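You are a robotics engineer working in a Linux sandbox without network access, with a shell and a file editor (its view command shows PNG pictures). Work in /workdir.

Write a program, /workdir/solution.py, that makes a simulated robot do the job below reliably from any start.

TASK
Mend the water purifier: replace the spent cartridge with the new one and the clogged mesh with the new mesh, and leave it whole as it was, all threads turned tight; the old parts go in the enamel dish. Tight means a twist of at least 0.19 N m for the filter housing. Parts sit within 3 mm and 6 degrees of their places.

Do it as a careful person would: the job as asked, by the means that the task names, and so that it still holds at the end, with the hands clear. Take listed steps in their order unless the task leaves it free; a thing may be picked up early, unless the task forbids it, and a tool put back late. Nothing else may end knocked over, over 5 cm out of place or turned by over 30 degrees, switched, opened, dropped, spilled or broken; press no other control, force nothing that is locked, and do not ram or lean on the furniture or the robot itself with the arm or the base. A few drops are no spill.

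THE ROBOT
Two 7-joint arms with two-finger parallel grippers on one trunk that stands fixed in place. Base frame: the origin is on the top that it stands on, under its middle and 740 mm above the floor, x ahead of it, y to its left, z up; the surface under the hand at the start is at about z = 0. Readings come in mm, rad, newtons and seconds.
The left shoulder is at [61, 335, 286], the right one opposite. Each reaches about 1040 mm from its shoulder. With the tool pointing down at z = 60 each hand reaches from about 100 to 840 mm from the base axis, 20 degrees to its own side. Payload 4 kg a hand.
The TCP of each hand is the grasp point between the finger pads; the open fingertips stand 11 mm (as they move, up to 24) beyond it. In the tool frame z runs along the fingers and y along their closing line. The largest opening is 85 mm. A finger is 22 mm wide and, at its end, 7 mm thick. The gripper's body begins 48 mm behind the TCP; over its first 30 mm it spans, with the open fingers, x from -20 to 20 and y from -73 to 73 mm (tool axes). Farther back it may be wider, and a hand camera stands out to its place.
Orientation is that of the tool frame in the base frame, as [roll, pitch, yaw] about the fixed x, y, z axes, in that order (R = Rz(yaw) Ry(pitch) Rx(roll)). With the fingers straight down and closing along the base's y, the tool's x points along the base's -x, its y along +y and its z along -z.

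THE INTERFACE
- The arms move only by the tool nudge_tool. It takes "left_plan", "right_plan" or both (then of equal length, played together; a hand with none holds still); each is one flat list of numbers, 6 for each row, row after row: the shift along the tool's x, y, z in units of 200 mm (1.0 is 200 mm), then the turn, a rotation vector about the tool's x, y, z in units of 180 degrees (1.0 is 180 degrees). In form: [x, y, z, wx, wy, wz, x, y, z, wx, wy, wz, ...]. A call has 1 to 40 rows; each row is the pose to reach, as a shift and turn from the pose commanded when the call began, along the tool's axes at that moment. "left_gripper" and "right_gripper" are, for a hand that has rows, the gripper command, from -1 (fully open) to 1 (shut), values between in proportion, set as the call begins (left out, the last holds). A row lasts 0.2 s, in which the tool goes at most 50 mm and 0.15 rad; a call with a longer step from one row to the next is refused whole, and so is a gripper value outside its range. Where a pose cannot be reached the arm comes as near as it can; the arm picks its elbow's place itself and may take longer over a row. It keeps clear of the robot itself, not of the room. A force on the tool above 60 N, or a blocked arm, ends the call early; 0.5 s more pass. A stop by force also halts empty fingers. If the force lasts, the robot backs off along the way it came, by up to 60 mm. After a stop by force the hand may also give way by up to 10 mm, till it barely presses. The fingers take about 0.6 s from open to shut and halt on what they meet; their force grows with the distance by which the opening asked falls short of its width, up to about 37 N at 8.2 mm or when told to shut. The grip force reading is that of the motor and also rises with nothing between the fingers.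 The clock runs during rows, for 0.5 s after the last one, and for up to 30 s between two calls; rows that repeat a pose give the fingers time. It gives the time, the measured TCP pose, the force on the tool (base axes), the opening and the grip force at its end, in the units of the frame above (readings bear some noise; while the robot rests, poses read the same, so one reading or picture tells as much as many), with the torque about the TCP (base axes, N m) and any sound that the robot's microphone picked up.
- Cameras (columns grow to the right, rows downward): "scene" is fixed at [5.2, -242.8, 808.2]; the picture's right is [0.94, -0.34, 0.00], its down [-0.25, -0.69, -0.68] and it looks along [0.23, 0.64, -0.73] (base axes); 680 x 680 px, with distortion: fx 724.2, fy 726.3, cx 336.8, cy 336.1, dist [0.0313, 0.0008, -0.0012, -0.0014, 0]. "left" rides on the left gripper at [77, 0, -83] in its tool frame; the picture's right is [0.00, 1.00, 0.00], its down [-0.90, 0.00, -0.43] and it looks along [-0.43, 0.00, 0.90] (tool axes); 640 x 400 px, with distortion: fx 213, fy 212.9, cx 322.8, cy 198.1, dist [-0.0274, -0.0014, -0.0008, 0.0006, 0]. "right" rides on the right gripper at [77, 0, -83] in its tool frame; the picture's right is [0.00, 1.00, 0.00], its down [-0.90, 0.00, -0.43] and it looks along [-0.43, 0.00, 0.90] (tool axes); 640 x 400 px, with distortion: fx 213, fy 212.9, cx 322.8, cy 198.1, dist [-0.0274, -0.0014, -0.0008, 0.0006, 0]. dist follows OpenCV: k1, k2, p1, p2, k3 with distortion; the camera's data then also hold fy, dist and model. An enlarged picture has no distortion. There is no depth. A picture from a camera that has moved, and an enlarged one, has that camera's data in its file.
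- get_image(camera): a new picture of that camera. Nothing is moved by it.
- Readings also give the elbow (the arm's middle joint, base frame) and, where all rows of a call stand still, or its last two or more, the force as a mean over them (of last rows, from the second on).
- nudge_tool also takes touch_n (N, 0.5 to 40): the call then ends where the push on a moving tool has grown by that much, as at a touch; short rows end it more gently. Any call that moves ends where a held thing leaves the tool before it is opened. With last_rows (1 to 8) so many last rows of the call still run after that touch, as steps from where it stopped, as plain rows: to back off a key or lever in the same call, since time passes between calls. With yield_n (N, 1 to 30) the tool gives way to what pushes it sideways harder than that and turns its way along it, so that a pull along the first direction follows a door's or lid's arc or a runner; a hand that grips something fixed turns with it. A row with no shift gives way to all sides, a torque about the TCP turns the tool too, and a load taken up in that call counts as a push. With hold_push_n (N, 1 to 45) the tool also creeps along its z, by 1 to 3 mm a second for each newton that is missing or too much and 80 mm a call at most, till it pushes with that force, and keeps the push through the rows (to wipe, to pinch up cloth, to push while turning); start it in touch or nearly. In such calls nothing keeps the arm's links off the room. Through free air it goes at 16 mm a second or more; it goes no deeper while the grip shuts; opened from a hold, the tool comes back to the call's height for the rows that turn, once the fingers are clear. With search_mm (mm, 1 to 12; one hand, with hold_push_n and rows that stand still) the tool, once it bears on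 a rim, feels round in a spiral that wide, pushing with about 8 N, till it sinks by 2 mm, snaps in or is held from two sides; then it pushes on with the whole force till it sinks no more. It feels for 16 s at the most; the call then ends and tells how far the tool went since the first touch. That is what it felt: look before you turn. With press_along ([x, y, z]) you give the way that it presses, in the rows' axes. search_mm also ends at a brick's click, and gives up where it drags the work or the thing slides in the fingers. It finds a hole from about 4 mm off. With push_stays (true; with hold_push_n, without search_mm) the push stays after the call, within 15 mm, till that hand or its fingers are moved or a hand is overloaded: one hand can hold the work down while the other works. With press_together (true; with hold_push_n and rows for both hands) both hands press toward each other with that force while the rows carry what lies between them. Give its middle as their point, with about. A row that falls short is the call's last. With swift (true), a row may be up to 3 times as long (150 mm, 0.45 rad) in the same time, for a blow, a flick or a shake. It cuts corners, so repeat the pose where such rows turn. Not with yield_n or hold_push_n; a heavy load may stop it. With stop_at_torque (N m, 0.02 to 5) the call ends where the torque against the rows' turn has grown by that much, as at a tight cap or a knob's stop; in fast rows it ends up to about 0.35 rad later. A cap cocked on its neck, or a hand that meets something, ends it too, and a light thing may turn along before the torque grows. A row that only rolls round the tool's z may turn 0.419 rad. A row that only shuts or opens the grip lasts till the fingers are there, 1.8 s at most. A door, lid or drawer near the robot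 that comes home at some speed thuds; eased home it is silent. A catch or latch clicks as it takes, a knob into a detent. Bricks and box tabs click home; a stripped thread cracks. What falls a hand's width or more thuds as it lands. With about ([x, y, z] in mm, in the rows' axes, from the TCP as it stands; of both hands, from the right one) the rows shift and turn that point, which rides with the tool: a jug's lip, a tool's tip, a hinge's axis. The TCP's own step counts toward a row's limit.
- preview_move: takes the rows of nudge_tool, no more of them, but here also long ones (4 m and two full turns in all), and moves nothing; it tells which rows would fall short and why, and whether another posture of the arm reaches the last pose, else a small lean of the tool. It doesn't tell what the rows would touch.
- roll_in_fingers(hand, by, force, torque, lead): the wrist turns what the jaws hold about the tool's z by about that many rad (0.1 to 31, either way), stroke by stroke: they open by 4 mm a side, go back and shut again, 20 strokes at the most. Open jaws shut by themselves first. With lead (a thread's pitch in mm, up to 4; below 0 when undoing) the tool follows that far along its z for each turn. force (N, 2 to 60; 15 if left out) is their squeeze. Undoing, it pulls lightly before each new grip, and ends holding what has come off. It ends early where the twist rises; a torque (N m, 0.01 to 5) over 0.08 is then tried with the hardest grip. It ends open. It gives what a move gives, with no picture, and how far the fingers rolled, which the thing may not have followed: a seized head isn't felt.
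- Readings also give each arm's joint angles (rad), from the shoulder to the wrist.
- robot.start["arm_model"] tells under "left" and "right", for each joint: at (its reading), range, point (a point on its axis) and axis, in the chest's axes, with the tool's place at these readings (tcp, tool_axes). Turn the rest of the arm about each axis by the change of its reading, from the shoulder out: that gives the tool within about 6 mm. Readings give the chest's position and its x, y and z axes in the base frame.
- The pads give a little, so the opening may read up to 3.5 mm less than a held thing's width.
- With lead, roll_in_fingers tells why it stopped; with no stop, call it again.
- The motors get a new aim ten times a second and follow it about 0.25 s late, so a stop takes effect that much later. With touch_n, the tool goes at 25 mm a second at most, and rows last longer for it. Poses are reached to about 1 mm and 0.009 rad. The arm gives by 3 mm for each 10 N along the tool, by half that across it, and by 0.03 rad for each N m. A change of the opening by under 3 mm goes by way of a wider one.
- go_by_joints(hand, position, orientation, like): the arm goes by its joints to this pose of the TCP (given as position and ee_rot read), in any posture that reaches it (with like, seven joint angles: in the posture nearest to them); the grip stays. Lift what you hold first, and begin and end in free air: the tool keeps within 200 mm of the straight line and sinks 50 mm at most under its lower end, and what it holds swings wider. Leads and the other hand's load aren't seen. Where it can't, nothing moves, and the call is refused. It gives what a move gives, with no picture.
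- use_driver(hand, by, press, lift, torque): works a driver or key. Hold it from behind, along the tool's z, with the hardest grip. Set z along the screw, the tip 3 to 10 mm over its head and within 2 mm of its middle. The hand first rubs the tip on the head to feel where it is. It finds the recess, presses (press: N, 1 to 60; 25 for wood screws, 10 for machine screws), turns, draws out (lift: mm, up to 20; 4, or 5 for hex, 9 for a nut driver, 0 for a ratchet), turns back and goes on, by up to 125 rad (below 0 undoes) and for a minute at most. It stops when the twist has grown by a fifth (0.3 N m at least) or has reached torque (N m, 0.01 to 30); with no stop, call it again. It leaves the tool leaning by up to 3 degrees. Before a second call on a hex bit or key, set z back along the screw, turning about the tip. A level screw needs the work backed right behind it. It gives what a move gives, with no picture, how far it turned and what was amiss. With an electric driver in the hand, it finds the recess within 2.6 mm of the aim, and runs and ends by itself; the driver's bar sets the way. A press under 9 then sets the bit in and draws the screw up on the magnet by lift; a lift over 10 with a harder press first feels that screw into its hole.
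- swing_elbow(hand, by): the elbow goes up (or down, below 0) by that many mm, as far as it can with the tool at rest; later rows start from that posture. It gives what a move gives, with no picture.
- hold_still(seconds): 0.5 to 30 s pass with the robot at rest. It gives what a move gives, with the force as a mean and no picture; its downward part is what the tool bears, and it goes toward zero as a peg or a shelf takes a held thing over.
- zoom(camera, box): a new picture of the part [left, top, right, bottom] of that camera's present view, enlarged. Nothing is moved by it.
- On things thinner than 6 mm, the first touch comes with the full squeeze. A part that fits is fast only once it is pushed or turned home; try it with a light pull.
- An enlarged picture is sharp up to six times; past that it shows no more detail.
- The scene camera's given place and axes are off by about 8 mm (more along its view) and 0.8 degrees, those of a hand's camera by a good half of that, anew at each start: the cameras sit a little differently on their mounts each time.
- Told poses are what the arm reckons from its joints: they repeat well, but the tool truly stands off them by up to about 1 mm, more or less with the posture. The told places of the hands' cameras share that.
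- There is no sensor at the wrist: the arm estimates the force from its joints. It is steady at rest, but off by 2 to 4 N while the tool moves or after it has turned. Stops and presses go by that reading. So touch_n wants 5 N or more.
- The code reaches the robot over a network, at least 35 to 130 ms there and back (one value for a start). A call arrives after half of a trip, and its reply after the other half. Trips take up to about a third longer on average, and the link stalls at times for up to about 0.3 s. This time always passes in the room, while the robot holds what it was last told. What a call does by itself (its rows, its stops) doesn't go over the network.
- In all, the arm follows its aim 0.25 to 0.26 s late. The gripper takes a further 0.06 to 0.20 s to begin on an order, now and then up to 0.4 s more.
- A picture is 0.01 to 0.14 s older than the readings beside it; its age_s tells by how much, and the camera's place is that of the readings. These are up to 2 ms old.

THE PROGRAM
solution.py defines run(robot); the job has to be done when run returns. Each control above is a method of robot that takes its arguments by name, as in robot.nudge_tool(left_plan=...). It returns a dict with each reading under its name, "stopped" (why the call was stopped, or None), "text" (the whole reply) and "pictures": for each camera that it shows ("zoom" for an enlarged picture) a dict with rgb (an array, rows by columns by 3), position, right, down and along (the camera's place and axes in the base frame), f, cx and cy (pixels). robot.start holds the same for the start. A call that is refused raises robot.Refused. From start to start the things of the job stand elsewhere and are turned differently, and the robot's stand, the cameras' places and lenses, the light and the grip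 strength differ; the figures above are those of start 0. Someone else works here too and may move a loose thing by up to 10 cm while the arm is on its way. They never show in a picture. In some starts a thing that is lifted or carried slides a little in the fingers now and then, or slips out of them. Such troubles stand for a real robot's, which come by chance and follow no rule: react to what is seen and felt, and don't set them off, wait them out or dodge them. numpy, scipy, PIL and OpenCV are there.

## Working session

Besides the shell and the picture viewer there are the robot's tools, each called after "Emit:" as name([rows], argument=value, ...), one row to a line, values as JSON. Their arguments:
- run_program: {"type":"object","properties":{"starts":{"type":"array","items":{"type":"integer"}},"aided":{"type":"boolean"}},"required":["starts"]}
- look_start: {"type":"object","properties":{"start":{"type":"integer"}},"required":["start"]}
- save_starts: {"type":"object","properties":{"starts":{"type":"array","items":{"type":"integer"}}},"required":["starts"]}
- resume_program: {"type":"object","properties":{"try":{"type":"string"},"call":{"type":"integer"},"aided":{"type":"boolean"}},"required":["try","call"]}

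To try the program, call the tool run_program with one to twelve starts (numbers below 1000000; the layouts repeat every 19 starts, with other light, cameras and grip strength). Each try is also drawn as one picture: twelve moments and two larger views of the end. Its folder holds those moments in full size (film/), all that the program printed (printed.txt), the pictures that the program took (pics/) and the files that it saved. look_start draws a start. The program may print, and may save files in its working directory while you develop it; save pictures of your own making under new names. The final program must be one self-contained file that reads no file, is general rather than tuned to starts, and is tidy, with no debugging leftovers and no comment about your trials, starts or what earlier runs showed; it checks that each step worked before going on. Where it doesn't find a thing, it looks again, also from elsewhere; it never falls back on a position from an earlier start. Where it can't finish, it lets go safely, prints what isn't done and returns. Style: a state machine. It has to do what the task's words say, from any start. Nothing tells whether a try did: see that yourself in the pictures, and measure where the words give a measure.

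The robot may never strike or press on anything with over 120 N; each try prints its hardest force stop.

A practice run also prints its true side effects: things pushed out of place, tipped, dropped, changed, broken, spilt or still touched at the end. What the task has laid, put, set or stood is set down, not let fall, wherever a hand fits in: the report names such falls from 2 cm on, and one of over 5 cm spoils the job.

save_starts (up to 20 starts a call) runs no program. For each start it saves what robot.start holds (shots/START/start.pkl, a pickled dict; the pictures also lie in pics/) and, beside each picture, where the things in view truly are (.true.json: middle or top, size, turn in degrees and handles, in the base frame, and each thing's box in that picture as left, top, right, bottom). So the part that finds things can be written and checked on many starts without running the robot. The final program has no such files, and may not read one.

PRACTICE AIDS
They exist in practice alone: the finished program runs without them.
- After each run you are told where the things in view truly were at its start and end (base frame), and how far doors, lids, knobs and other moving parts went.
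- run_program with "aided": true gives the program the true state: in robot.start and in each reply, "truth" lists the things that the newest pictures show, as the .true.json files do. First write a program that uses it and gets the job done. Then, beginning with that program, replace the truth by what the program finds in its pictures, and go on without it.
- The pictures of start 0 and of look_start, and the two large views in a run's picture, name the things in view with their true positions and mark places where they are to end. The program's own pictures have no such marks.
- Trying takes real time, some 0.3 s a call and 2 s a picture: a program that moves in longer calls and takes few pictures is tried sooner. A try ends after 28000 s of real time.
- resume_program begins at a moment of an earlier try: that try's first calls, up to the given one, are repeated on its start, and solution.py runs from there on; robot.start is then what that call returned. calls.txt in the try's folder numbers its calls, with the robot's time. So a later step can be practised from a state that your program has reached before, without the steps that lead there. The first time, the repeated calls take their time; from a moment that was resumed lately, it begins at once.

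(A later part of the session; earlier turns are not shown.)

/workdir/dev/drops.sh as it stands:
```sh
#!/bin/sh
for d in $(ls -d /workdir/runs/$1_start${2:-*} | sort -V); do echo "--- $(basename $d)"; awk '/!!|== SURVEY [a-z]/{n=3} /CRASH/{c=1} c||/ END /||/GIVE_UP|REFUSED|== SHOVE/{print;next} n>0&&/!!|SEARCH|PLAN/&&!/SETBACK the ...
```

Emit:
run_program(starts=[104,106,107,108,109,110,111,113], aided=true)

```text
start 104: the program ran to its end; ended at 759 s after 498 calls; force stops 0; side effects: none; picture: runs/019_start104/film.png
truly, at the start (base frame, mm): purifier foot middle [189.0, 105.0, 56.0], turned -150.0 degrees; cartridge middle [261.0, -32.0, 51.0], turned 90.0 degrees; mesh middle [112.0, -169.0, 44.0], turned -171.0 degrees; filter housing middle [205.0, 116.0, 92.0], turned -150.0 degrees; enamel dish top [415.0, 215.0, 4.0], turned -154.0 degrees; water purifier leaflet middle [431.0, -95.0, 133.0], turned -137.0 degrees; enamel dish middle [415.0, 215.0, 15.0], turned -154.0 degrees
truly, at the end (base frame, mm): purifier foot middle [192.0, 109.0, 56.0], turned -151.0 degrees; cartridge middle [209.0, 120.0, 81.0], turned 101.0 degrees; filter housing middle [209.0, 120.0, 92.0], turned -128.0 degrees; spent cartridge middle [450.0, 233.0, 55.0], turned -7.0 degrees; clogged mesh middle [378.0, 199.0, 44.0], turned -162.0 degrees; enamel dish top [415.0, 215.0, 4.0], turned -154.0 degrees; water purifier leaflet middle [431.0, -95.0, 133.0], turned -137.0 degrees; blue tray middle [84.0, -131.0, 6.0], turned -121.0 degrees

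start 106: the program ran to its end; ended at 825 s after 502 calls; force stops 0; side effects: none; picture: runs/019_start106/film.png
truly, at the start (base frame, mm): purifier foot middle [307.0, 116.0, 56.0], turned -118.0 degrees; cartridge middle [232.0, -70.0, 55.0], turned -71.0 degrees; mesh middle [142.0, -52.0, 44.0], turned 137.0 degrees; filter housing middle [315.0, 135.0, 92.0], turned -118.0 degrees; enamel dish top [452.0, 299.0, 4.0], turned -131.0 degrees; water purifier leaflet middle [450.0, -72.0, 133.0], turned -137.0 degrees; enamel dish middle [452.0, 299.0, 15.0], turned -131.0 degrees; blue tray middle [179.0, -53.0, 6.0], turned -138.0 degrees
truly, at the end (base frame, mm): purifier foot middle [306.0, 119.0, 56.0], turned -122.0 degrees; cartridge middle [315.0, 137.0, 81.0], turned -37.0 degrees; filter housing middle [315.0, 137.0, 92.0], turned -101.0 degrees; spent cartridge middle [478.0, 329.0, 55.0], turned 87.0 degrees; clogged mesh middle [426.0, 268.0, 44.0], turned 62.0 degrees; enamel dish top [452.0, 299.0, 4.0], turned -131.0 degrees; water purifier leaflet middle [450.0, -72.0, 133.0], turned -137.0 degrees; blue tray middle [179.0, -53.0, 6.0], turned -138.0 degrees

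start 107: the program ran to its end; ended at 837 s after 536 calls; force stops 0; side effects: none; picture: runs/019_start107/film.png
truly, at the start (base frame, mm): purifier foot middle [244.0, 47.0, 56.0], turned -151.0 degrees; cartridge middle [60.0, -129.0, 55.0], turned -128.0 degrees; mesh middle [20.0, -231.0, 40.0], turned 26.0 degrees; filter housing middle [261.0, 58.0, 92.0], turned -151.0 degrees; enamel dish top [390.0, 229.0, 4.0], turned -140.0 degrees; water purifier leaflet middle [422.0, -115.0, 133.0], turned -139.0 degrees; enamel dish middle [390.0, 229.0, 15.0], turned -140.0 degrees; blue tray middle [99.0, -106.0, 6.0], turned -135.0 degrees
truly, at the end (base frame, mm): purifier foot middle [214.0, 33.0, 56.0], turned -167.0 degrees; filter housing middle [233.0, 39.0, 92.0], turned 118.0 degrees; spent cartridge middle [438.0, 264.0, 23.0], turned 33.0 degrees; clogged mesh middle [360.0, 202.0, 44.0], turned -163.0 degrees; enamel dish top [390.0, 229.0, 4.0], turned -140.0 degrees; water purifier leaflet middle [422.0, -115.0, 133.0], turned -139.0 degrees; blue tray middle [99.0, -106.0, 6.0], turned -135.0 degrees

start 108: the program ran to its end; ended at 755 s after 472 calls; force stops 0; side effects: none; picture: runs/019_start108/film.png
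truly, at the start (base frame, mm): purifier foot middle [266.0, 154.0, 56.0], turned -127.0 degrees; cartridge middle [229.0, -62.0, 55.0], turned -118.0 degrees; mesh middle [74.0, -174.0, 40.0], turned -153.0 degrees; filter housing middle [276.0, 171.0, 92.0], turned -127.0 degrees; enamel dish top [482.0, 272.0, 4.0], turned -145.0 degrees; water purifier leaflet middle [479.0, -66.0, 133.0], turned -141.0 degrees; enamel dish middle [482.0, 272.0, 15.0], turned -145.0 degrees; blue tray middle [180.0, -50.0, 6.0], turned -139.0 degrees
truly, at the end (base frame, mm): purifier foot middle [267.0, 155.0, 56.0], turned -129.0 degrees; cartridge middle [279.0, 171.0, 81.0], turned -148.0 degrees; filter housing middle [278.0, 171.0, 92.0], turned -155.0 degrees; spent cartridge middle [514.0, 294.0, 55.0], turned 66.0 degrees; clogged mesh middle [448.0, 251.0, 44.0], turned 128.0 degrees; enamel dish top [482.0, 272.0, 4.0], turned -145.0 degrees; water purifier leaflet middle [479.0, -66.0, 133.0], turned -141.0 degrees; blue tray middle [180.0, -50.0, 6.0], turned -139.0 degrees

start 109: the program ran to its end; ended at 752 s after 469 calls; force stops 0; side effects: none; picture: runs/019_start109/film.png
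truly, at the start (base frame, mm): purifier foot middle [224.0, 43.0, 56.0], turned -85.0 degrees; cartridge middle [180.0, -298.0, 51.0], turned -86.0 degrees; mesh middle [226.0, -198.0, 40.0], turned 69.0 degrees; filter housing middle [220.0, 63.0, 92.0], turned -85.0 degrees; enamel dish top [306.0, 275.0, 4.0], turned -86.0 degrees; water purifier leaflet middle [545.0, 55.0, 133.0], turned -87.0 degrees; blue tray middle [321.0, -170.0, 6.0], turned -77.0 degrees; enamel dish middle [306.0, 275.0, 15.0], turned -86.0 degrees
truly, at the end (base frame, mm): purifier foot middle [222.0, 45.0, 56.0], turned -87.0 degrees; cartridge middle [220.0, 66.0, 81.0], turned 1.0 degrees; mesh middle [220.0, 66.0, 70.0], turned 55.0 degrees; filter housing middle [220.0, 65.0, 92.0], turned -82.0 degrees; spent cartridge middle [304.0, 313.0, 55.0], turned -174.0 degrees; clogged mesh middle [308.0, 234.0, 44.0], turned -85.0 degrees; enamel dish top [306.0, 275.0, 4.0], turned -86.0 degrees; blue tray middle [321.0, -170.0, 6.0], turned -77.0 degrees; water purifier leaflet middle [545.0, 55.0, 133.0], turned -87.0 degrees

start 110: the program ran to its end; ended at 1360 s after 856 calls; force stops 0; side effects: none; picture: runs/019_start110/film.png
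truly, at the start (base frame, mm): purifier foot middle [187.0, 97.0, 56.0], turned -88.0 degrees; cartridge middle [309.0, 152.0, 51.0], turned -158.0 degrees; mesh middle [306.0, 26.0, 40.0], turned -106.0 degrees; filter housing middle [185.0, 117.0, 92.0], turned -88.0 degrees; enamel dish top [227.0, 340.0, 4.0], turned -77.0 degrees; water purifier leaflet middle [490.0, 108.0, 133.0], turned -80.0 degrees; enamel dish middle [227.0, 340.0, 15.0], turned -77.0 degrees; blue tray middle [206.0, -145.0, 6.0], turned -98.0 degrees
truly, at the end (base frame, mm): purifier foot middle [186.0, 98.0, 56.0], turned -88.0 degrees; cartridge middle [184.0, 118.0, 81.0], turned 66.0 degrees; mesh middle [184.0, 119.0, 70.0], turned -73.0 degrees; filter housing middle [183.0, 118.0, 92.0], turned -164.0 degrees; spent cartridge middle [219.0, 378.0, 55.0], turned 113.0 degrees; clogged mesh middle [236.0, 301.0, 44.0], turned -177.0 degrees; enamel dish top [227.0, 340.0, 4.0], turned -77.0 degrees; blue tray middle [206.0, -145.0, 6.0], turned -98.0 degrees; water purifier leaflet middle [490.0, 108.0, 133.0], turned -80.0 degrees

start 111: the program ran to its end; ended at 785 s after 483 calls; force stops 0; side effects: none; picture: runs/019_start111/film.png
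truly, at the start (base frame, mm): purifier foot middle [185.0, 98.0, 56.0], turned -76.0 degrees; cartridge middle [243.0, -243.0, 51.0], turned -179.0 degrees; mesh middle [336.0, 60.0, 40.0], turned -14.0 degrees; filter housing middle [179.0, 117.0, 92.0], turned -76.0 degrees; enamel dish top [251.0, 342.0, 4.0], turned -97.0 degrees; water purifier leaflet middle [488.0, 69.0, 133.0], turned -87.0 degrees; blue tray middle [245.0, -105.0, 6.0], turned -90.0 degrees; enamel dish middle [251.0, 342.0, 15.0], turned -97.0 degrees
truly, at the end (base frame, mm): purifier foot middle [183.0, 99.0, 56.0], turned -78.0 degrees; mesh middle [178.0, 118.0, 70.0], turned 52.0 degrees; filter housing middle [178.0, 118.0, 92.0], turned -109.0 degrees; spent cartridge middle [256.0, 382.0, 55.0], turned -88.0 degrees; clogged mesh middle [247.0, 304.0, 44.0], turned -43.0 degrees; enamel dish top [251.0, 342.0, 4.0], turned -97.0 degrees; blue tray middle [245.0, -105.0, 6.0], turned -90.0 degrees; water purifier leaflet middle [488.0, 69.0, 133.0], turned -87.0 degrees

start 113: the program ran to its end; ended at 993 s after 633 calls; force stops 0; side effects: none; picture: runs/019_start113/film.png
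truly, at the start (base frame, mm): purifier foot middle [211.0, 213.0, 56.0], turned -149.0 degrees; cartridge middle [115.0, -184.0, 51.0], turned -153.0 degrees; mesh middle [40.0, -109.0, 40.0], turned 38.0 degrees; filter housing middle [228.0, 224.0, 92.0], turned -149.0 degrees; enamel dish top [460.0, 298.0, 4.0], turned -122.0 degrees; water purifier leaflet middle [517.0, -34.0, 133.0], turned -143.0 degrees; enamel dish middle [460.0, 298.0, 15.0], turned -122.0 degrees; blue tray middle [170.0, -35.0, 6.0], turned -135.0 degrees
truly, at the end (base frame, mm): purifier foot middle [180.0, 249.0, 56.0], turned 143.0 degrees; filter housing middle [197.0, 239.0, 92.0], turned 19.0 degrees; spent cartridge middle [482.0, 333.0, 55.0], turned -137.0 degrees; clogged mesh middle [438.0, 264.0, 44.0], turned 88.0 degrees; enamel dish top [460.0, 298.0, 4.0], turned -122.0 degrees; water purifier leaflet middle [517.0, -34.0, 133.0], turned -143.0 degrees; blue tray middle [170.0, -35.0, 6.0], turned -135.0 degrees
```

```bash
cd /workdir/dev; ./drops.sh 019 '*' 40 135 | grep -v 'PLAN deliver finalTrue' | sed 's/^ *//' | cut -d' ' -f2- | sed -E 's/ax\[[^]]*\]//; s/\.[0-9]+,/,/g'
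```

```text
019_start104
!! DROP filter housing off
s16 4 v022 q[0,0.77] 13s filter housing [205,116,39.0]  err[-0,-0,0.0] tilt0
PLAN grip h100 dinf lean0.0 cost4.1 [205,116,139,1,0.00]
PLAN deliver finalFalse tilt0.00 cost4.2 [204,260,100,1,0.03]
PLAN grip h12 dinf lean0.0 cost4.2 [204,116,151,1,0.00]
PLAN deliver finalFalse tilt0.00 cost4.2 [386,65,29,1,-0.00]
PLAN grip h71 dinf lean0.0 cost0.2 [207,119,101,1,0.00]
!! DROP spent cartridge
s63 4 v052 q[0,0.86] 5s spent cartridge [207,119,30.0]  err[-1,-0,-0.5] tilt0
PLAN grip h82 dinf lean0.25 cost0.3 [207,119,112,0,0.25]
!! DROP retainer on
s118 4 v087 q[0,0.71] 5s retainer [386,65,0.0]  err[-0,0,0.0] tilt0
PLAN grip h12 dinf lean0.0 cost0.2 [386,65,29,2,0.00]
END []
019_start106
!! DROP filter housing off
s17 4 v022 q[0,0.66] 12s filter housing [314,134,39.0]  err[-0,-0,0.0] tilt0
PLAN grip h100 dinf lean0.0 cost4.0 [314,134,139,0,0.00]
PLAN deliver finalFalse tilt0.00 cost4.0 [191,207,101,1,0.00]
PLAN grip h12 dinf lean0.0 cost4.2 [314,136,151,0,0.00]
PLAN deliver finalFalse tilt0.00 cost4.2 [441,117,29,1,-0.01]
PLAN grip h71 dinf lean0.25 cost0.5 [314,136,101,0,0.25]
!! DROP clogged mesh
s53 4 v044 q[0,0.78] 6s clogged mesh [314,136,30.0]  err[0,0,0.0] tilt0
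PLAN grip h71 dinf lean0.25 cost0.5 [314,136,101,1,0.25]
!! SETBACK stopped in row 15 (right hand): the held thing left the tool; the commanded pose is now the measured one
s90 4 v066 q[0,0.81] 5s new cartridge [228,-65,4.0]  err[-0,-0,-0.5] tilt0
PLAN grip h82 dinf lean0.0 cost0.0 [228,-65,86,0,0.00]
!! DROP new mesh
s116 3 v080 q[0,0.45] 11s new mesh [141,-51,4.0]  err[0,0,0.0] tilt0
PLAN grip h71 dinf lean0.0 cost0.1 [141,-51,75,2,0.00]
END []
019_start107
!! DROP retainer off
s27 4 v030 q[0,0.65] 12s retainer [258,58,126.0]  err[-1,-0,-1.5] tilt21
PLAN grip h12 dinf lean0.25 cost4.3 [252,58,157,0,-0.08]
PLAN deliver finalFalse tilt0.00 cost4.2 [389,63,31,0,0.24]
PLAN grip h71 dinf lean0.0 cost0.2 [260,59,101,1,0.00]
!! DROP spent cartridge
s62 4 v052 q[0,0.81] 9s spent cartridge [269,202,18.9]  err[-1,-0,-0.1] tilt90
PLAN grip h12 dinf lean1.75 cost3.1 [261,195,27,0,0.18]
s86 4 v063 q[0,0.86] 7s spent cartridge [464,222,22.9]  err[-1,0,-0.1] tilt90
PLAN grip h82 dinf lean0.25 cost0.2 [57,-130,86,0,0.25]
!! DROP retainer on
s125 4 v088 q[0,0.81] 5s retainer [387,60,0.0]  err[-0,-0,0.0] tilt0
PLAN grip h12 dinf lean0.0 cost0.2 [387,59,29,2,0.00]
!! SETBACK stopped in row 5 (right hand): the held thing left the tool; the commanded pose is now the measured one
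!! SETBACK things have been moved
s167 4 v113 q[0,0.75] 6s purifier [230,39,0.0] yaw-165.4 err[-0,-1,0.0] tilt0 yaw-166
END []
019_start108
!! DROP clogged mesh
s41 4 v037 q[0,0.72] 9s clogged mesh [277,170,30.0]  err[1,0,0.0] tilt0
PLAN grip h71 dinf lean0.25 cost0.5 [277,170,101,0,0.25]
!! DROP new cartridge
s77 4 v059 q[0,0.79] 5s new cartridge [232,-63,4.0]  err[1,-0,-0.5] tilt0
PLAN grip h82 dinf lean0.0 cost0.0 [232,-63,86,1,0.00]
!! DROP filter housing on
s124 4 v092 q[0,0.71] 6s filter housing [387,80,0.0]  err[0,0,0.0] tilt0
PLAN grip h100 dinf lean0.0 cost0.0 [387,80,100,0,0.00]
END []
019_start109
!! DROP filter housing off
s14 4 v022 q[0,0.71] 14s filter housing [218,64,39.0]  err[-2,0,0.0] tilt0
PLAN grip h100 dinf lean0.0 cost4.0 [218,64,139,1,0.00]
PLAN deliver finalFalse tilt0.00 cost4.0 [83,174,116,0,0.11]
PLAN grip h12 dinf lean0.0 cost4.2 [216,66,151,1,0.00]
PLAN deliver finalFalse tilt0.00 cost4.2 [379,11,28,0,-0.01]
PLAN grip h71 dinf lean0.0 cost0.2 [217,66,101,1,0.00]
!! DROP spent cartridge
s60 4 v052 q[0,0.72] 7s spent cartridge [219,69,28.6]  err[-0,1,-2.0] tilt0
PLAN grip h82 dinf lean0.25 cost0.3 [216,66,110,0,0.21]
!! DROP new mesh
s98 4 v075 q[0,0.54] 5s new mesh [224,-197,0.0]  err[-1,1,0.0] tilt0
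PLAN grip h71 dinf lean0.25 cost0.1 [224,-196,71,1,0.25]
END []
019_start110
!! DROP retainer off
s28 4 v030 q[0,0.53] 7s retainer [181,117,121.0]  err[-2,-1,-1.0] tilt0
PLAN grip h12 dinf lean0.0 cost4.2 [181,117,150,0,0.00]
PLAN deliver finalFalse tilt0.00 cost4.2 [74,189,29,0,-0.02]
!! SETBACK the retainer has slipped out
s41 3 v036 q[0,0.38] 8s retainer [-14,215,14.7]  err[0,-4,-1.7] tilt180
PLAN grip h71 dinf lean0.0 cost0.2 [181,117,101,2,0.00]
s66 3 v048 q[0,0.47] 5s retainer [-14,215,15.8]  err[-1,4,-0.6] tilt180
PLAN grip h82 dinf lean0.25 cost1.1 [181,116,112,1,0.25]
s77 3 v052 q[0,0.47] 4s retainer [-14,215,15.0]  err[0,3,-1.7] tilt180
PLAN grip h82 dinf lean0.25 cost1.1 [181,116,112,1,0.25]
s99 3 v064 q[0,0.48] 4s retainer [-14,215,14.2]  err[1,-2,-2.5] tilt180
PLAN grip h82 dinf lean0.0 cost0.0 [306,150,82,1,0.00]
!! DROP new cartridge
s109 4 v070 q[0,0.62] 5s new cartridge [305,183,18.9]  err[-3,0,-0.1] tilt90
PLAN grip h46 dinf lean-1.25 cost8.4 [266,212,28,2,0.32]
PLAN deliver finalFalse tilt0.00 cost7.9 [102,206,50,2,-1.24]
PLAN grip h82 dinf lean0.25 cost0.1 [93,208,81,5,0.25]
s155 3 v095 q[0,0.43] 6s retainer [-14,216,15.3]  err[-5,-3,-1.2] tilt180
#416 go_by_joints REFUSED it found no way there; nothing moved
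!! SETBACK the retainer is not where it was
#425 go_by_joints REFUSED it found no way there; nothing moved
s172 3 v107 q[0,0.44] 6s retainer [-14,215,16.7]  err[-1,-5,0.4] tilt180
PLAN grip h2.7 dinf lean2.25 cost10.0 [-13,210,27,1,-0.26]
!! DROP retainer on
s177 3 v112 q[0,0.47] 5s retainer [-26,215,15.6]  err[-1,-6,-0.4] tilt180
PLAN grip h2.7 dinf lean2.25 cost9.8 [-26,210,27,1,-0.20]
PLAN deliver finalFalse tilt-2.13 cost9.2 [332,68,31,5,0.49]
s186 4 v123 q[0,0.82] 5s retainer [300,68,21.1]  err[-3,0,-0.7] tilt122
PLAN grip h2.7 dinf lean-1.5 cost8.4 [303,76,27,1,0.63]
PLAN deliver finalFalse tilt0.50 cost9.5 [355,19,19,5,-1.00]
s203 4 v134 q[0,0.66] 5s retainer [364,8,0.0]  err[-1,0,0.0] tilt0
PLAN grip h12 dinf lean0.0 cost0.3 [364,8,29,2,0.00]
s221 4 v148 q[0,0.87] 2s blue tray [211,-145,-0.0] yaw82.7 err[5,-0,-0.5] tilt0 yaw-98
PLAN grip h100 dinf lean0.0 cost0.0 [363,-153,99,0,0.00]
019_start111
!! DROP clogged mesh
s38 4 v038 q[0,0.71] 8s clogged mesh [179,117,30.0]  err[1,0,0.0] tilt0
PLAN grip h71 dinf lean0.0 cost0.4 [179,117,101,2,0.00]
!! DROP new mesh
s90 4 v069 q[0,0.60] 11s new mesh [339,60,0.0]  err[1,1,0.0] tilt0
PLAN grip h71 dinf lean0.0 cost0.0 [339,60,71,0,0.00]
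!! DROP filter housing on
s125 4 v093 q[0,0.74] 7s filter housing [236,-81,4.0]  err[1,0,0.0] tilt0
PLAN grip h100 dinf lean0.0 cost0.0 [235,-81,104,0,0.00]
END []
019_start113
!! DROP retainer off
s25 4 v029 q[0,0.60] 10s retainer [228,225,121.0]  err[-0,-0,-1.0] tilt0
PLAN grip h12 dinf lean0.0 cost4.2 [228,224,150,1,0.00]
PLAN deliver finalFalse tilt0.00 cost4.2 [66,135,29,2,-0.01]
PLAN grip h71 dinf lean0.25 cost0.6 [228,224,101,0,0.25]
!! SETBACK stopped in row 8 (right hand): the held thing left the tool; the commanded pose is now the measured one
s64 4 v051 q[0,0.80] 5s spent cartridge [228,225,30.0]  err[-0,-0,-0.5] tilt0
PLAN grip h82 dinf lean-0.5 cost0.6 [228,224,112,0,-0.50]
!! DROP new cartridge
s88 3 v064 q[0,0.59] 4s new cartridge [80,-197,18.9]  err[-1,-0,-0.1] tilt90
PLAN grip h12 dinf lean2.25 cost10.2 [76,-199,28,0,0.68]
PLAN deliver finalFalse tilt-1.57 cost10.0 [382,137,29,2,0.72]
s104 4 v075 q[0,0.71] 5s new cartridge [370,135,18.9]  err[-0,-1,-0.1] tilt90
PLAN grip h82 dinf lean1.25 cost5.7 [418,65,28,2,-0.32]
PLAN deliver finalFalse tilt0.00 cost5.3 [437,105,85,2,1.25]
PLAN grip h82 dinf lean0.0 cost0.0 [447,99,82,0,0.00]
!! DROP filter housing on
s167 4 v116 q[0,0.73] 6s filter housing [282,79,0.0]  err[-0,0,0.0] tilt0
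PLAN grip h100 dinf lean0.0 cost0.0 [282,79,100,1,0.00]
!! SETBACK stopped in row 4 (right hand): the held thing left the tool; the commanded pose is now the measured one
!! SETBACK things have been moved
s194 4 v132 q[0,0.70] 7s purifier [197,237,0.0] yaw146.8 err[-1,-1,0.0] tilt0 yaw147
END []
```

```bash
cd /workdir/dev; for s in 113 107; do grep -E 'purifier' ../runs/019_start$s/log.txt | grep -oE '^ *[0-9]+|yaw-?[0-9]+ ' | paste - - | awk '{if($2!=p)printf "%s ",$0; p=$2}'; echo; done; sed -n '/== TIGHTEN/,/== INSPECT/p' ../runs/019_start113/log.txt | grep '#' | cut -c8-130 | tail -n +4
```

```text
   41	   90   122	yaw-149    206	  214 yaw-149 	  231 yaw-149 	  264 yaw-149 	  284 yaw-149 	  299 yaw-149 	  319 yaw-149 	  338 yaw-149 	  356 yaw-149 	  390 yaw-149 	  400 yaw-149 	  467 yaw-149 	  520 yaw-149 	  581 yaw-149 	  599 yaw-149 	  634 yaw-149 	  666 yaw-149 	  682 yaw-149 	  697 yaw-149 	  728 yaw-149 	  757 yaw-149 	  783 yaw-149 	  941 yaw147 	  955   955	yaw147    984	yaw143  
   41	   91   124	yaw-151    206	  215 yaw-151 	  232 yaw-151 	  259 yaw-151 	  276 yaw-151 	  288 yaw-151 	  305 yaw-151 	  334 yaw-151 	  363 yaw-151 	  375 yaw-151 	  392 yaw-151 	  420 yaw-151 	  447 yaw-151 	  478 yaw-151 	  540 yaw-151 	  556 yaw-151 	  571 yaw-151 	  600 yaw-151 	  625 yaw-151 	  770 yaw-166 	  786   786	yaw-166    824	yaw-167  
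 #510 nudge {plan:3} [229.2,223.1,193.7] h-3.056 l-0.000 F[-1.1,-1.3,-2.5] Tz0.43 w77.5 q3 -0.39 
 #511 nudge {plan:14,touch_n:7} [228.4,224.8,140.3] h-3.065 l0.000 F[0.8,0.3,1.4] Tz0.07 w77.5 q3 -0.38 
 #512 nudge {plan:3} [228.4,224.6,139.4] h-3.056 l-0.000 F[0.7,-0.3,1.1] Tz0.01 w77.5 q3 -0.38 
 #513 nudge {plan:3} [228.6,224.1,139.3] h-3.056 l-0.000 F[1.1,-0.5,1.7] Tz-0.24 w77.5 q3 -0.38 
 #514 nudge {plan:1,gripper:1.0} [228.5,224.9,139.4] h-3.056 l-0.000 F[1.3,1.5,1.4] Tz-0.02 w59.5 q3 -0.38 
 #515 nudge {plan:1} [228.6,224.9,139.4] h-3.056 l-0.000 F[0.2,2.1,4.0] Tz-0.09 w59.5 q3 -0.38 
 #516 nudge {plan:23,stop_at_torque:0.6} [230.4,224.6,137.8] h-0.672 l0.003 F[-0.8,2.1,5.1] Tz-0.56 w59.5 q3 0.57 
 #517 nudge {plan:1,gripper:-0.81} [230.4,224.5,137.8] h-0.672 l0.003 F[-1.8,1.4,1.1] Tz-0.62 w77.2 q3 0.56 
 #518 nudge {plan:21} [228.7,223.8,137.9] h-3.056 l-0.000 F[-1.0,-0.9,-0.4] Tz0.02 w77.2 q3 -0.40 
 #519 nudge {plan:3} [229.0,224.1,136.8] h-3.061 l-0.000 F[-0.7,-0.2,-0.5] Tz-0.04 w77.2 q3 -0.39 
 #520 nudge {plan:1,gripper:1.0} [229.1,225.2,137.3] h-3.061 l-0.000 F[-0.0,1.8,0.3] Tz-0.02 w60.5 q3 -0.39 
 #521 nudge {plan:1} [229.1,225.2,137.3] h-3.061 l-0.000 F[-0.4,2.1,3.1] Tz-0.02 w60.5 q3 -0.39 
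 #522 nudge {plan:23,stop_at_torque:0.6} [230.1,225.0,136.0] h-0.677 l0.005 F[-0.4,3.8,5.6] Tz-0.65 w60.5 q3 0.56 
 #523 nudge {plan:1,gripper:-0.81} [230.1,225.0,135.9] h-0.677 l0.005 F[-1.5,2.7,1.2] Tz-0.74 w77.5 q3 0.56 
 #524 nudge {plan:21} [228.6,224.6,136.2] h-3.061 l-0.002 F[0.4,-0.4,-0.8] Tz0.1 w77.5 q3 -0.40 
 #525 nudge {plan:3} [229.4,224.7,135.0] h-3.061 l-0.002 F[0.7,0.1,0.0] Tz0.01 w77.5 q3 -0.40 
 #526 nudge {plan:3} [228.6,223.7,136.2] h-3.061 l-0.004 F[-0.0,0.6,-0.9] Tz-0.05 w77.5 q3 -0.40 
 #527 nudge {plan:3} [228.5,224.7,135.0] h-3.053 l0.007 F[0.0,-0.4,-0.8] Tz-0.07 w77.5 q3 -0.40 
 #528 nudge {plan:1,gripper:1.0} [228.3,225.4,135.4] h-3.053 l0.007 F[-0.3,2.0,-1.2] Tz-0.07 w59.8 q3 -0.40 
 #529 nudge {plan:1} [228.3,225.4,135.4] h-3.053 l0.007 F[-0.7,2.6,1.4] Tz-0.1 w59.8 q3 -0.40 
 #530 nudge {plan:23,stop_at_torque:0.6} [230.3,225.2,134.0] h-0.674 l-0.003 F[2.9,3.4,5.9] Tz-0.45 w59.8 q3 0.56 
 #531 nudge {plan:1,gripper:-0.81} [230.4,225.2,133.9] h-0.674 l-0.003 F[0.6,1.4,2.8] Tz-0.52 w77.2 q3 0.55 
 #532 nudge {plan:21} [229.2,224.3,133.8] h-3.053 l0.007 F[1.1,-0.1,0.4] Tz0.17 w77.2 q3 -0.41 
 #533 nudge {plan:3} [228.4,224.7,133.8] h-3.063 l-0.003 F[1.3,-0.5,0.7] Tz-0.02 w77.2 q3 -0.41 
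 #534 nudge {plan:3} [228.1,223.7,132.9] h-3.054 l-0.004 F[1.6,-0.4,1.4] Tz0.14 w77.2 q3 -0.41 
 #535 nudge {plan:3} [229.2,224.7,134.0] h-3.063 l0.005 F[0.5,-0.2,0.8] Tz0.1 w77.2 q3 -0.41 
 #536 nudge {plan:1,gripper:1.0} [229.1,225.7,134.3] h-3.063 l0.007 F[0.8,1.3,1.0] Tz0.08 w59.8 q3 -0.41 
 #537 nudge {plan:1} [229.1,225.7,134.3] h-3.063 l0.007 F[0.7,1.2,4.5] Tz0.07 w59.8 q3 -0.41 
 #538 nudge {plan:23,stop_at_torque:0.6} [229.9,225.5,133.1] h-0.675 l-0.002 F[-0.6,4.2,6.1] Tz-0.5 w59.8 q3 0.54 
 #539 nudge {plan:1,gripper:-0.81} [229.9,225.5,133.0] h-0.675 l-0.002 F[-2.3,2.4,1.9] Tz-0.55 w77.2 q3 0.54 
 #540 nudge {plan:21} [229.0,224.6,132.9] h-3.056 l0.003 F[0.5,0.1,1.4] Tz0.21 w77.2 q3 -0.42 
 #541 nudge {plan:3} [229.1,224.0,131.7] h-3.061 l0.005 F[0.2,0.2,0.1] Tz0.23 w77.2 q3 -0.41 
 #542 nudge {plan:3} [228.8,224.3,131.0] h-3.062 l-0.002 F[0.8,-0.6,2.0] Tz-0.11 w77.2 q3 -0.42 
 #543 nudge {plan:1,gripper:1.0} [228.7,225.5,131.9] h-3.061 l-0.002 F[0.7,0.9,1.2] Tz0.06 w60.5 q3 -0.42 
 #544 nudge {plan:1} [228.7,225.5,131.9] h-3.061 l-0.002 F[0.5,0.8,3.8] Tz0.05 w60.5 q3 -0.42 
 #545 nudge {plan:14,stop_at_torque:0.6} [230.1,226.5,130.9] h0.974 l-0.009 F[1.4,6.5,4.0] Tz-0.63 w60.5 q3 0.13 
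 #546 nudge {plan:1,gripper:-0.81} [230.2,226.5,130.8] h0.974 l-0.009 F[0.2,3.8,0.5] Tz-0.88 w77.5 q3 0.13 
 #547 nudge {plan:12} [228.5,224.3,131.3] h-3.056 l-0.001 F[-1.5,0.9,-0.8] Tz-0.04 w77.5 q3 -0.44 
 #548 nudge {plan:3} [228.8,224.2,130.0] h-3.068 l-0.003 F[0.9,0.6,-0.0] Tz0.0 w77.5 q3 -0.43 
 #549 nudge {plan:1,gripper:1.0} [228.9,225.3,130.9] h-3.067 l-0.003 F[-0.1,2.8,0.1] Tz0.21 w60.5 q3 -0.43 
 #550 nudge {plan:1} [228.9,225.3,130.9] h-3.067 l-0.003 F[-0.5,1.3,6.3] Tz0.15 w60.5 q3 -0.43 
 #551 nudge {plan:5} [228.9,225.4,130.8] h3.117 l-0.003 F[-0.9,1.5,5.7] Tz0.15 w60.5 q3 -0.41 
 #552 nudge {plan:5} [228.9,225.5,130.8] h3.021 l-0.004 F[0.9,2.0,5.3] Tz0.09 w60.5 q3 -0.39 
 #553 nudge {plan:5} [228.9,225.7,130.8] h2.920 l-0.003 F[-0.3,0.4,5.1] Tz-0.03 w60.5 q3 -0.36 
 #554 nudge {plan:5} [228.9,225.8,130.7] h2.820 l-0.003 F[0.3,-0.2,5.2] Tz0.13 w60.5 q3 -0.34 
 #555 nudge {plan:5} [228.9,225.8,130.7] h2.718 l-0.002 F[-0.1,2.9,4.6] Tz-0.17 w60.5 q3 -0.32 
 #556 nudge {plan:5} [228.9,225.8,130.6] h2.622 l-0.002 F[-0.6,3.4,5.9] Tz-0.09 w60.5 q3 -0.29 
 #557 nudge {plan:5} [228.9,225.9,130.6] h2.522 l-0.002 F[0.7,3.6,5.7] Tz-0.19 w60.5 q3 -0.27 
 #558 nudge {plan:5} [229.0,226.0,130.6] h2.426 l-0.002 F[-0.4,2.6,4.7] Tz-0.13 w60.5 q3 -0.25 
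 #559 nudge {plan:5} [229.0,226.1,130.5] h2.327 l-0.002 F[-1.0,3.2,5.7] Tz0.04 w60.5 q3 -0.23 
 #560 nudge {plan:5} [229.1,226.2,130.5] h2.232 l-0.002 F[-0.3,4.0,4.4] Tz0.07 w60.5 q3 -0.20 
 #561 nudge {plan:5} [229.6,225.0,130.2] h2.142 l0.000 F[1.1,2.1,5.4] Tz0.31 w60.5 q3 -0.18 
 #562 nudge {plan:5} [229.6,225.8,129.8] h2.031 l-0.000 F[1.6,3.5,4.5] Tz0.2 w59.8 q3 -0.15 
 #563 nudge {plan:5} [229.7,225.4,129.6] h1.939 l0.002 F[0.7,3.0,3.8] Tz0.28 w59.5 q3 -0.13 
 #564 nudge {plan:5} [229.2,224.6,129.8] h1.839 l-0.000 F[1.5,2.7,5.6] Tz0.16 w59.8 q3 -0.11 
 #565 nudge {plan:5} [229.2,224.6,129.4] h1.742 l0.002 F[0.9,4.0,6.7] Tz0.35 w59.8 q3 -0.07 
 #566 nudge {plan:5} [229.2,224.5,128.7] h1.634 l0.005 F[0.2,1.8,5.1] Tz0.19 w60.5 q3 -0.04 
 #567 nudge {plan:5} [229.3,224.7,128.4] h1.531 l0.006 F[1.7,2.9,4.7] Tz0.06 w59.8 q3 -0.01 
 #568 nudge {plan:5} [229.6,224.4,128.2] h1.438 l0.002 F[2.0,2.0,5.2] Tz0.13 w59.5 q3 0.01 
 #569 nudge {plan:5} [229.3,224.0,127.8] h1.335 l0.002 F[1.6,3.0,4.6] Tz0.01 w59.8 q3 0.03 
 #570 nudge {plan:5} [228.6,224.1,127.6] h1.239 l0.007 F[0.1,3.3,4.4] Tz-0.08 w59.8 q3 0.05 
 #571 nudge {plan:5} [228.7,224.2,127.4] h1.136 l0.005 F[-0.1,2.6,3.5] Tz-0.11 w59.8 q3 0.08 
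 #572 nudge {plan:5} [228.9,224.0,127.3] h1.036 l0.004 F[-0.1,0.7,5.0] Tz0.16 w60.5 q3 0.10 
 #573 nudge {plan:5} [229.5,224.5,127.3] h0.933 l-0.000 F[0.6,1.7,4.6] Tz-0.16 w60.5 q3 0.13 
 #574 nudge {plan:5} [230.1,223.9,127.0] h0.831 l0.005 F[2.4,4.0,3.8] Tz-0.31 w59.8 q3 0.15 
 #575 nudge {plan:5} [229.9,223.1,126.9] h0.736 l0.005 F[1.6,1.4,5.0] Tz-0.02 w59.5 q3 0.17 
 #576 nudge {plan:5} [229.4,223.9,127.1] h0.635 l0.007 F[0.6,0.8,6.0] Tz-0.3 w59.8 q3 0.19 
 #577 nudge {plan:5} [228.7,224.0,126.9] h0.534 l0.009 F[-0.7,1.2,2.5] Tz-0.13 w59.8 q3 0.22 
 #578 nudge {plan:5} [227.5,223.7,126.9] h0.431 l0.005 F[-1.7,0.4,1.0] Tz-0.29 w59.8 q3 0.24 
 #579 nudge {plan:5} [227.9,224.1,126.9] h0.335 l0.005 F[-2.5,1.7,2.4] Tz-0.33 w59.8 q3 0.29 
 #580 nudge {plan:5} [229.9,223.8,127.1] h0.229 l0.005 F[0.6,1.1,1.1] Tz-0.36 w59.5 q3 0.31 
 #581 nudge {plan:5} [230.3,222.9,127.0] h0.129 l0.007 F[1.1,-0.2,2.8] Tz-0.07 w59.2 q3 0.33 
 #582 nudge {plan:5} [228.9,223.1,127.1] h0.028 l0.009 F[0.6,-0.4,3.5] Tz-0.3 w59.2 q3 0.36 
 #583 nudge {plan:5} [231.3,221.6,127.5] h-0.078 l0.005 F[1.1,-3.8,4.3] Tz-0.32 w57.5 q3 0.38 
 #584 nudge {plan:5} [230.2,221.0,127.6] h-0.173 l0.003 F[0.3,-3.2,4.6] Tz-0.44 w56.8 q3 0.40 
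 #585 nudge {plan:5} [233.3,220.5,128.4] h-0.279 l-0.004 F[2.8,-4.5,4.9] Tz-0.64 w53.0 q3 0.43 
 #586 nudge {plan:5} [236.0,222.3,129.2] h-0.391 l0.004 F[5.1,-2.1,5.0] Tz-0.61 w7.1 q3 0.45 
 #587 nudge {plan:5} [237.7,221.0,129.0] h-0.450 l0.009 F[1.7,1.0,-0.9] Tz-0.68 w0.0 q3 0.46 {'stopped': 'stopped in row 4 
 #588 hold_ {seconds:1} [237.7,221.0,129.0] h-0.450 l0.005 F[1.9,0.9,-0.5] Tz-0.64 w0.0 q3 0.46 
 #589 nudge {plan:1,gripper:-0.34} [236.0,221.7,129.1] h-0.452 l0.004 F[0.0,4.5,0.7] Tz-0.78 w57.5 q3 0.46 
 #590 nudge {plan:6} [238.3,221.3,208.3] h-0.452 l0.009 F[-1.4,1.5,1.0] Tz-0.65 w57.5 q3 0.48 
 #591 nudge {plan:1,gripper:-0.81} [238.2,221.3,208.2] h-0.452 l0.009 F[-1.1,1.2,1.1] Tz-0.74 w77.5 q3 0.48 
 #593 nudge {plan:16} [234.0,221.1,206.0] h1.452 l0.003 F[-0.2,2.9,1.0] Tz-0.5 w77.5 q3 0.03 
 #594 nudge {plan:15} [228.1,223.7,203.9] h-3.054 l0.003 F[0.3,1.2,0.2] Tz0.08 w77.5 q3 -0.39 
 #596 hold_ {seconds:1} [228.1,223.8,204.1] h-3.056 l0.003 F[-0.1,0.5,0.3] Tz0.09 w77.5 q3 -0.39 
 #597 nudge {plan:1,gripper:-1.0} [228.1,223.8,204.1] h-3.056 l0.003 F[-0.5,0.5,0.1] Tz0.09 w85.3 q3 -0.39 
 #598 nudge {plan:3} [228.4,223.5,207.7] h-3.056 l0.003 F[-0.8,1.3,-2.2] Tz-0.14 w85.3 q3 -0.39 
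 #600 nudge {plan:6} [171.7,106.2,270.3] h2.618 l0.000 F[0.8,2.3,-1.1] Tz-0.22 w85.3 q3 -0.32 
 #603 nudge {plan:10} [88.0,177.5,350.1] h1.517 l0.002 F[-1.0,1.4,0.1] Tz-0.47 w85.3 q3 -0.09 
 #606 nudge {plan:8} [323.2,186.4,270.8] h1.103 l0.002 F[-1.6,2.9,0.5] Tz-0.76 w85.3 q3 0.05 
 #609 nudge {plan:10} [220.1,268.9,270.2] h0.007 l-0.002 F[-0.7,1.8,0.7] Tz-0.63 w85.3 q3 0.26 
 #611 nudge {plan:1,gripper:-0.81} [220.4,268.8,270.0] h0.009 l-0.002 F[-1.3,4.2,-0.3] Tz-0.74 w77.2 q3 0.26 
 #613 nudge {plan:20} [197.1,238.0,203.9] h2.381 l0.004 F[1.1,2.1,1.1] Tz-0.12 w77.2 q3 -0.25 
 #616 nudge {plan:3} [197.0,238.1,203.9] h2.381 l0.004 F[1.0,2.4,0.7] Tz-0.23 w77.2 q3 -0.25 
 #617 nudge {plan:3} [197.5,236.8,184.6] h2.389 l-0.004 F[0.6,0.6,0.4] Tz-0.18 w77.2 q3 -0.25 
 #618 nudge {plan:14,touch_n:7} [197.0,237.5,131.5] h2.381 l0.004 F[-1.3,1.7,0.6] Tz-0.16 w77.2 q3 -0.24 
 #619 nudge {plan:3} [197.3,237.7,130.3] h2.389 l-0.003 F[-1.1,1.9,0.1] Tz-0.19 w77.2 q3 -0.25 
 #620 nudge {plan:1,gripper:1.0} [198.2,238.4,130.2] h2.389 l-0.003 F[-1.6,1.9,-0.5] Tz-0.05 w59.8 q3 -0.25 
 #621 nudge {plan:1} [198.2,238.5,130.2] h2.389 l-0.003 F[-2.7,-0.6,5.7] Tz-0.02 w59.8 q3 -0.25 
 #622 nudge {plan:5} [197.2,239.1,130.0] h2.311 l-0.009 F[-2.8,1.1,6.4] Tz0.49 w59.8 q3 -0.23 
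 #623 nudge {plan:1} [197.1,239.2,130.0] h2.301 l-0.007 F[-3.3,1.9,2.3] Tz0.23 w59.8 q3 -0.23 
 #624 nudge {plan:1,gripper:-1.0} [197.1,239.2,129.9] h2.283 l0.000 F[-2.0,2.2,0.9] Tz-0.08 w85.3 q3 -0.22 
 #625 nudge {plan:5} [197.6,239.2,204.2] h2.283 l-0.007 F[-1.1,2.6,-0.0] Tz-0.24 w85.3 q3 -0.21 
```

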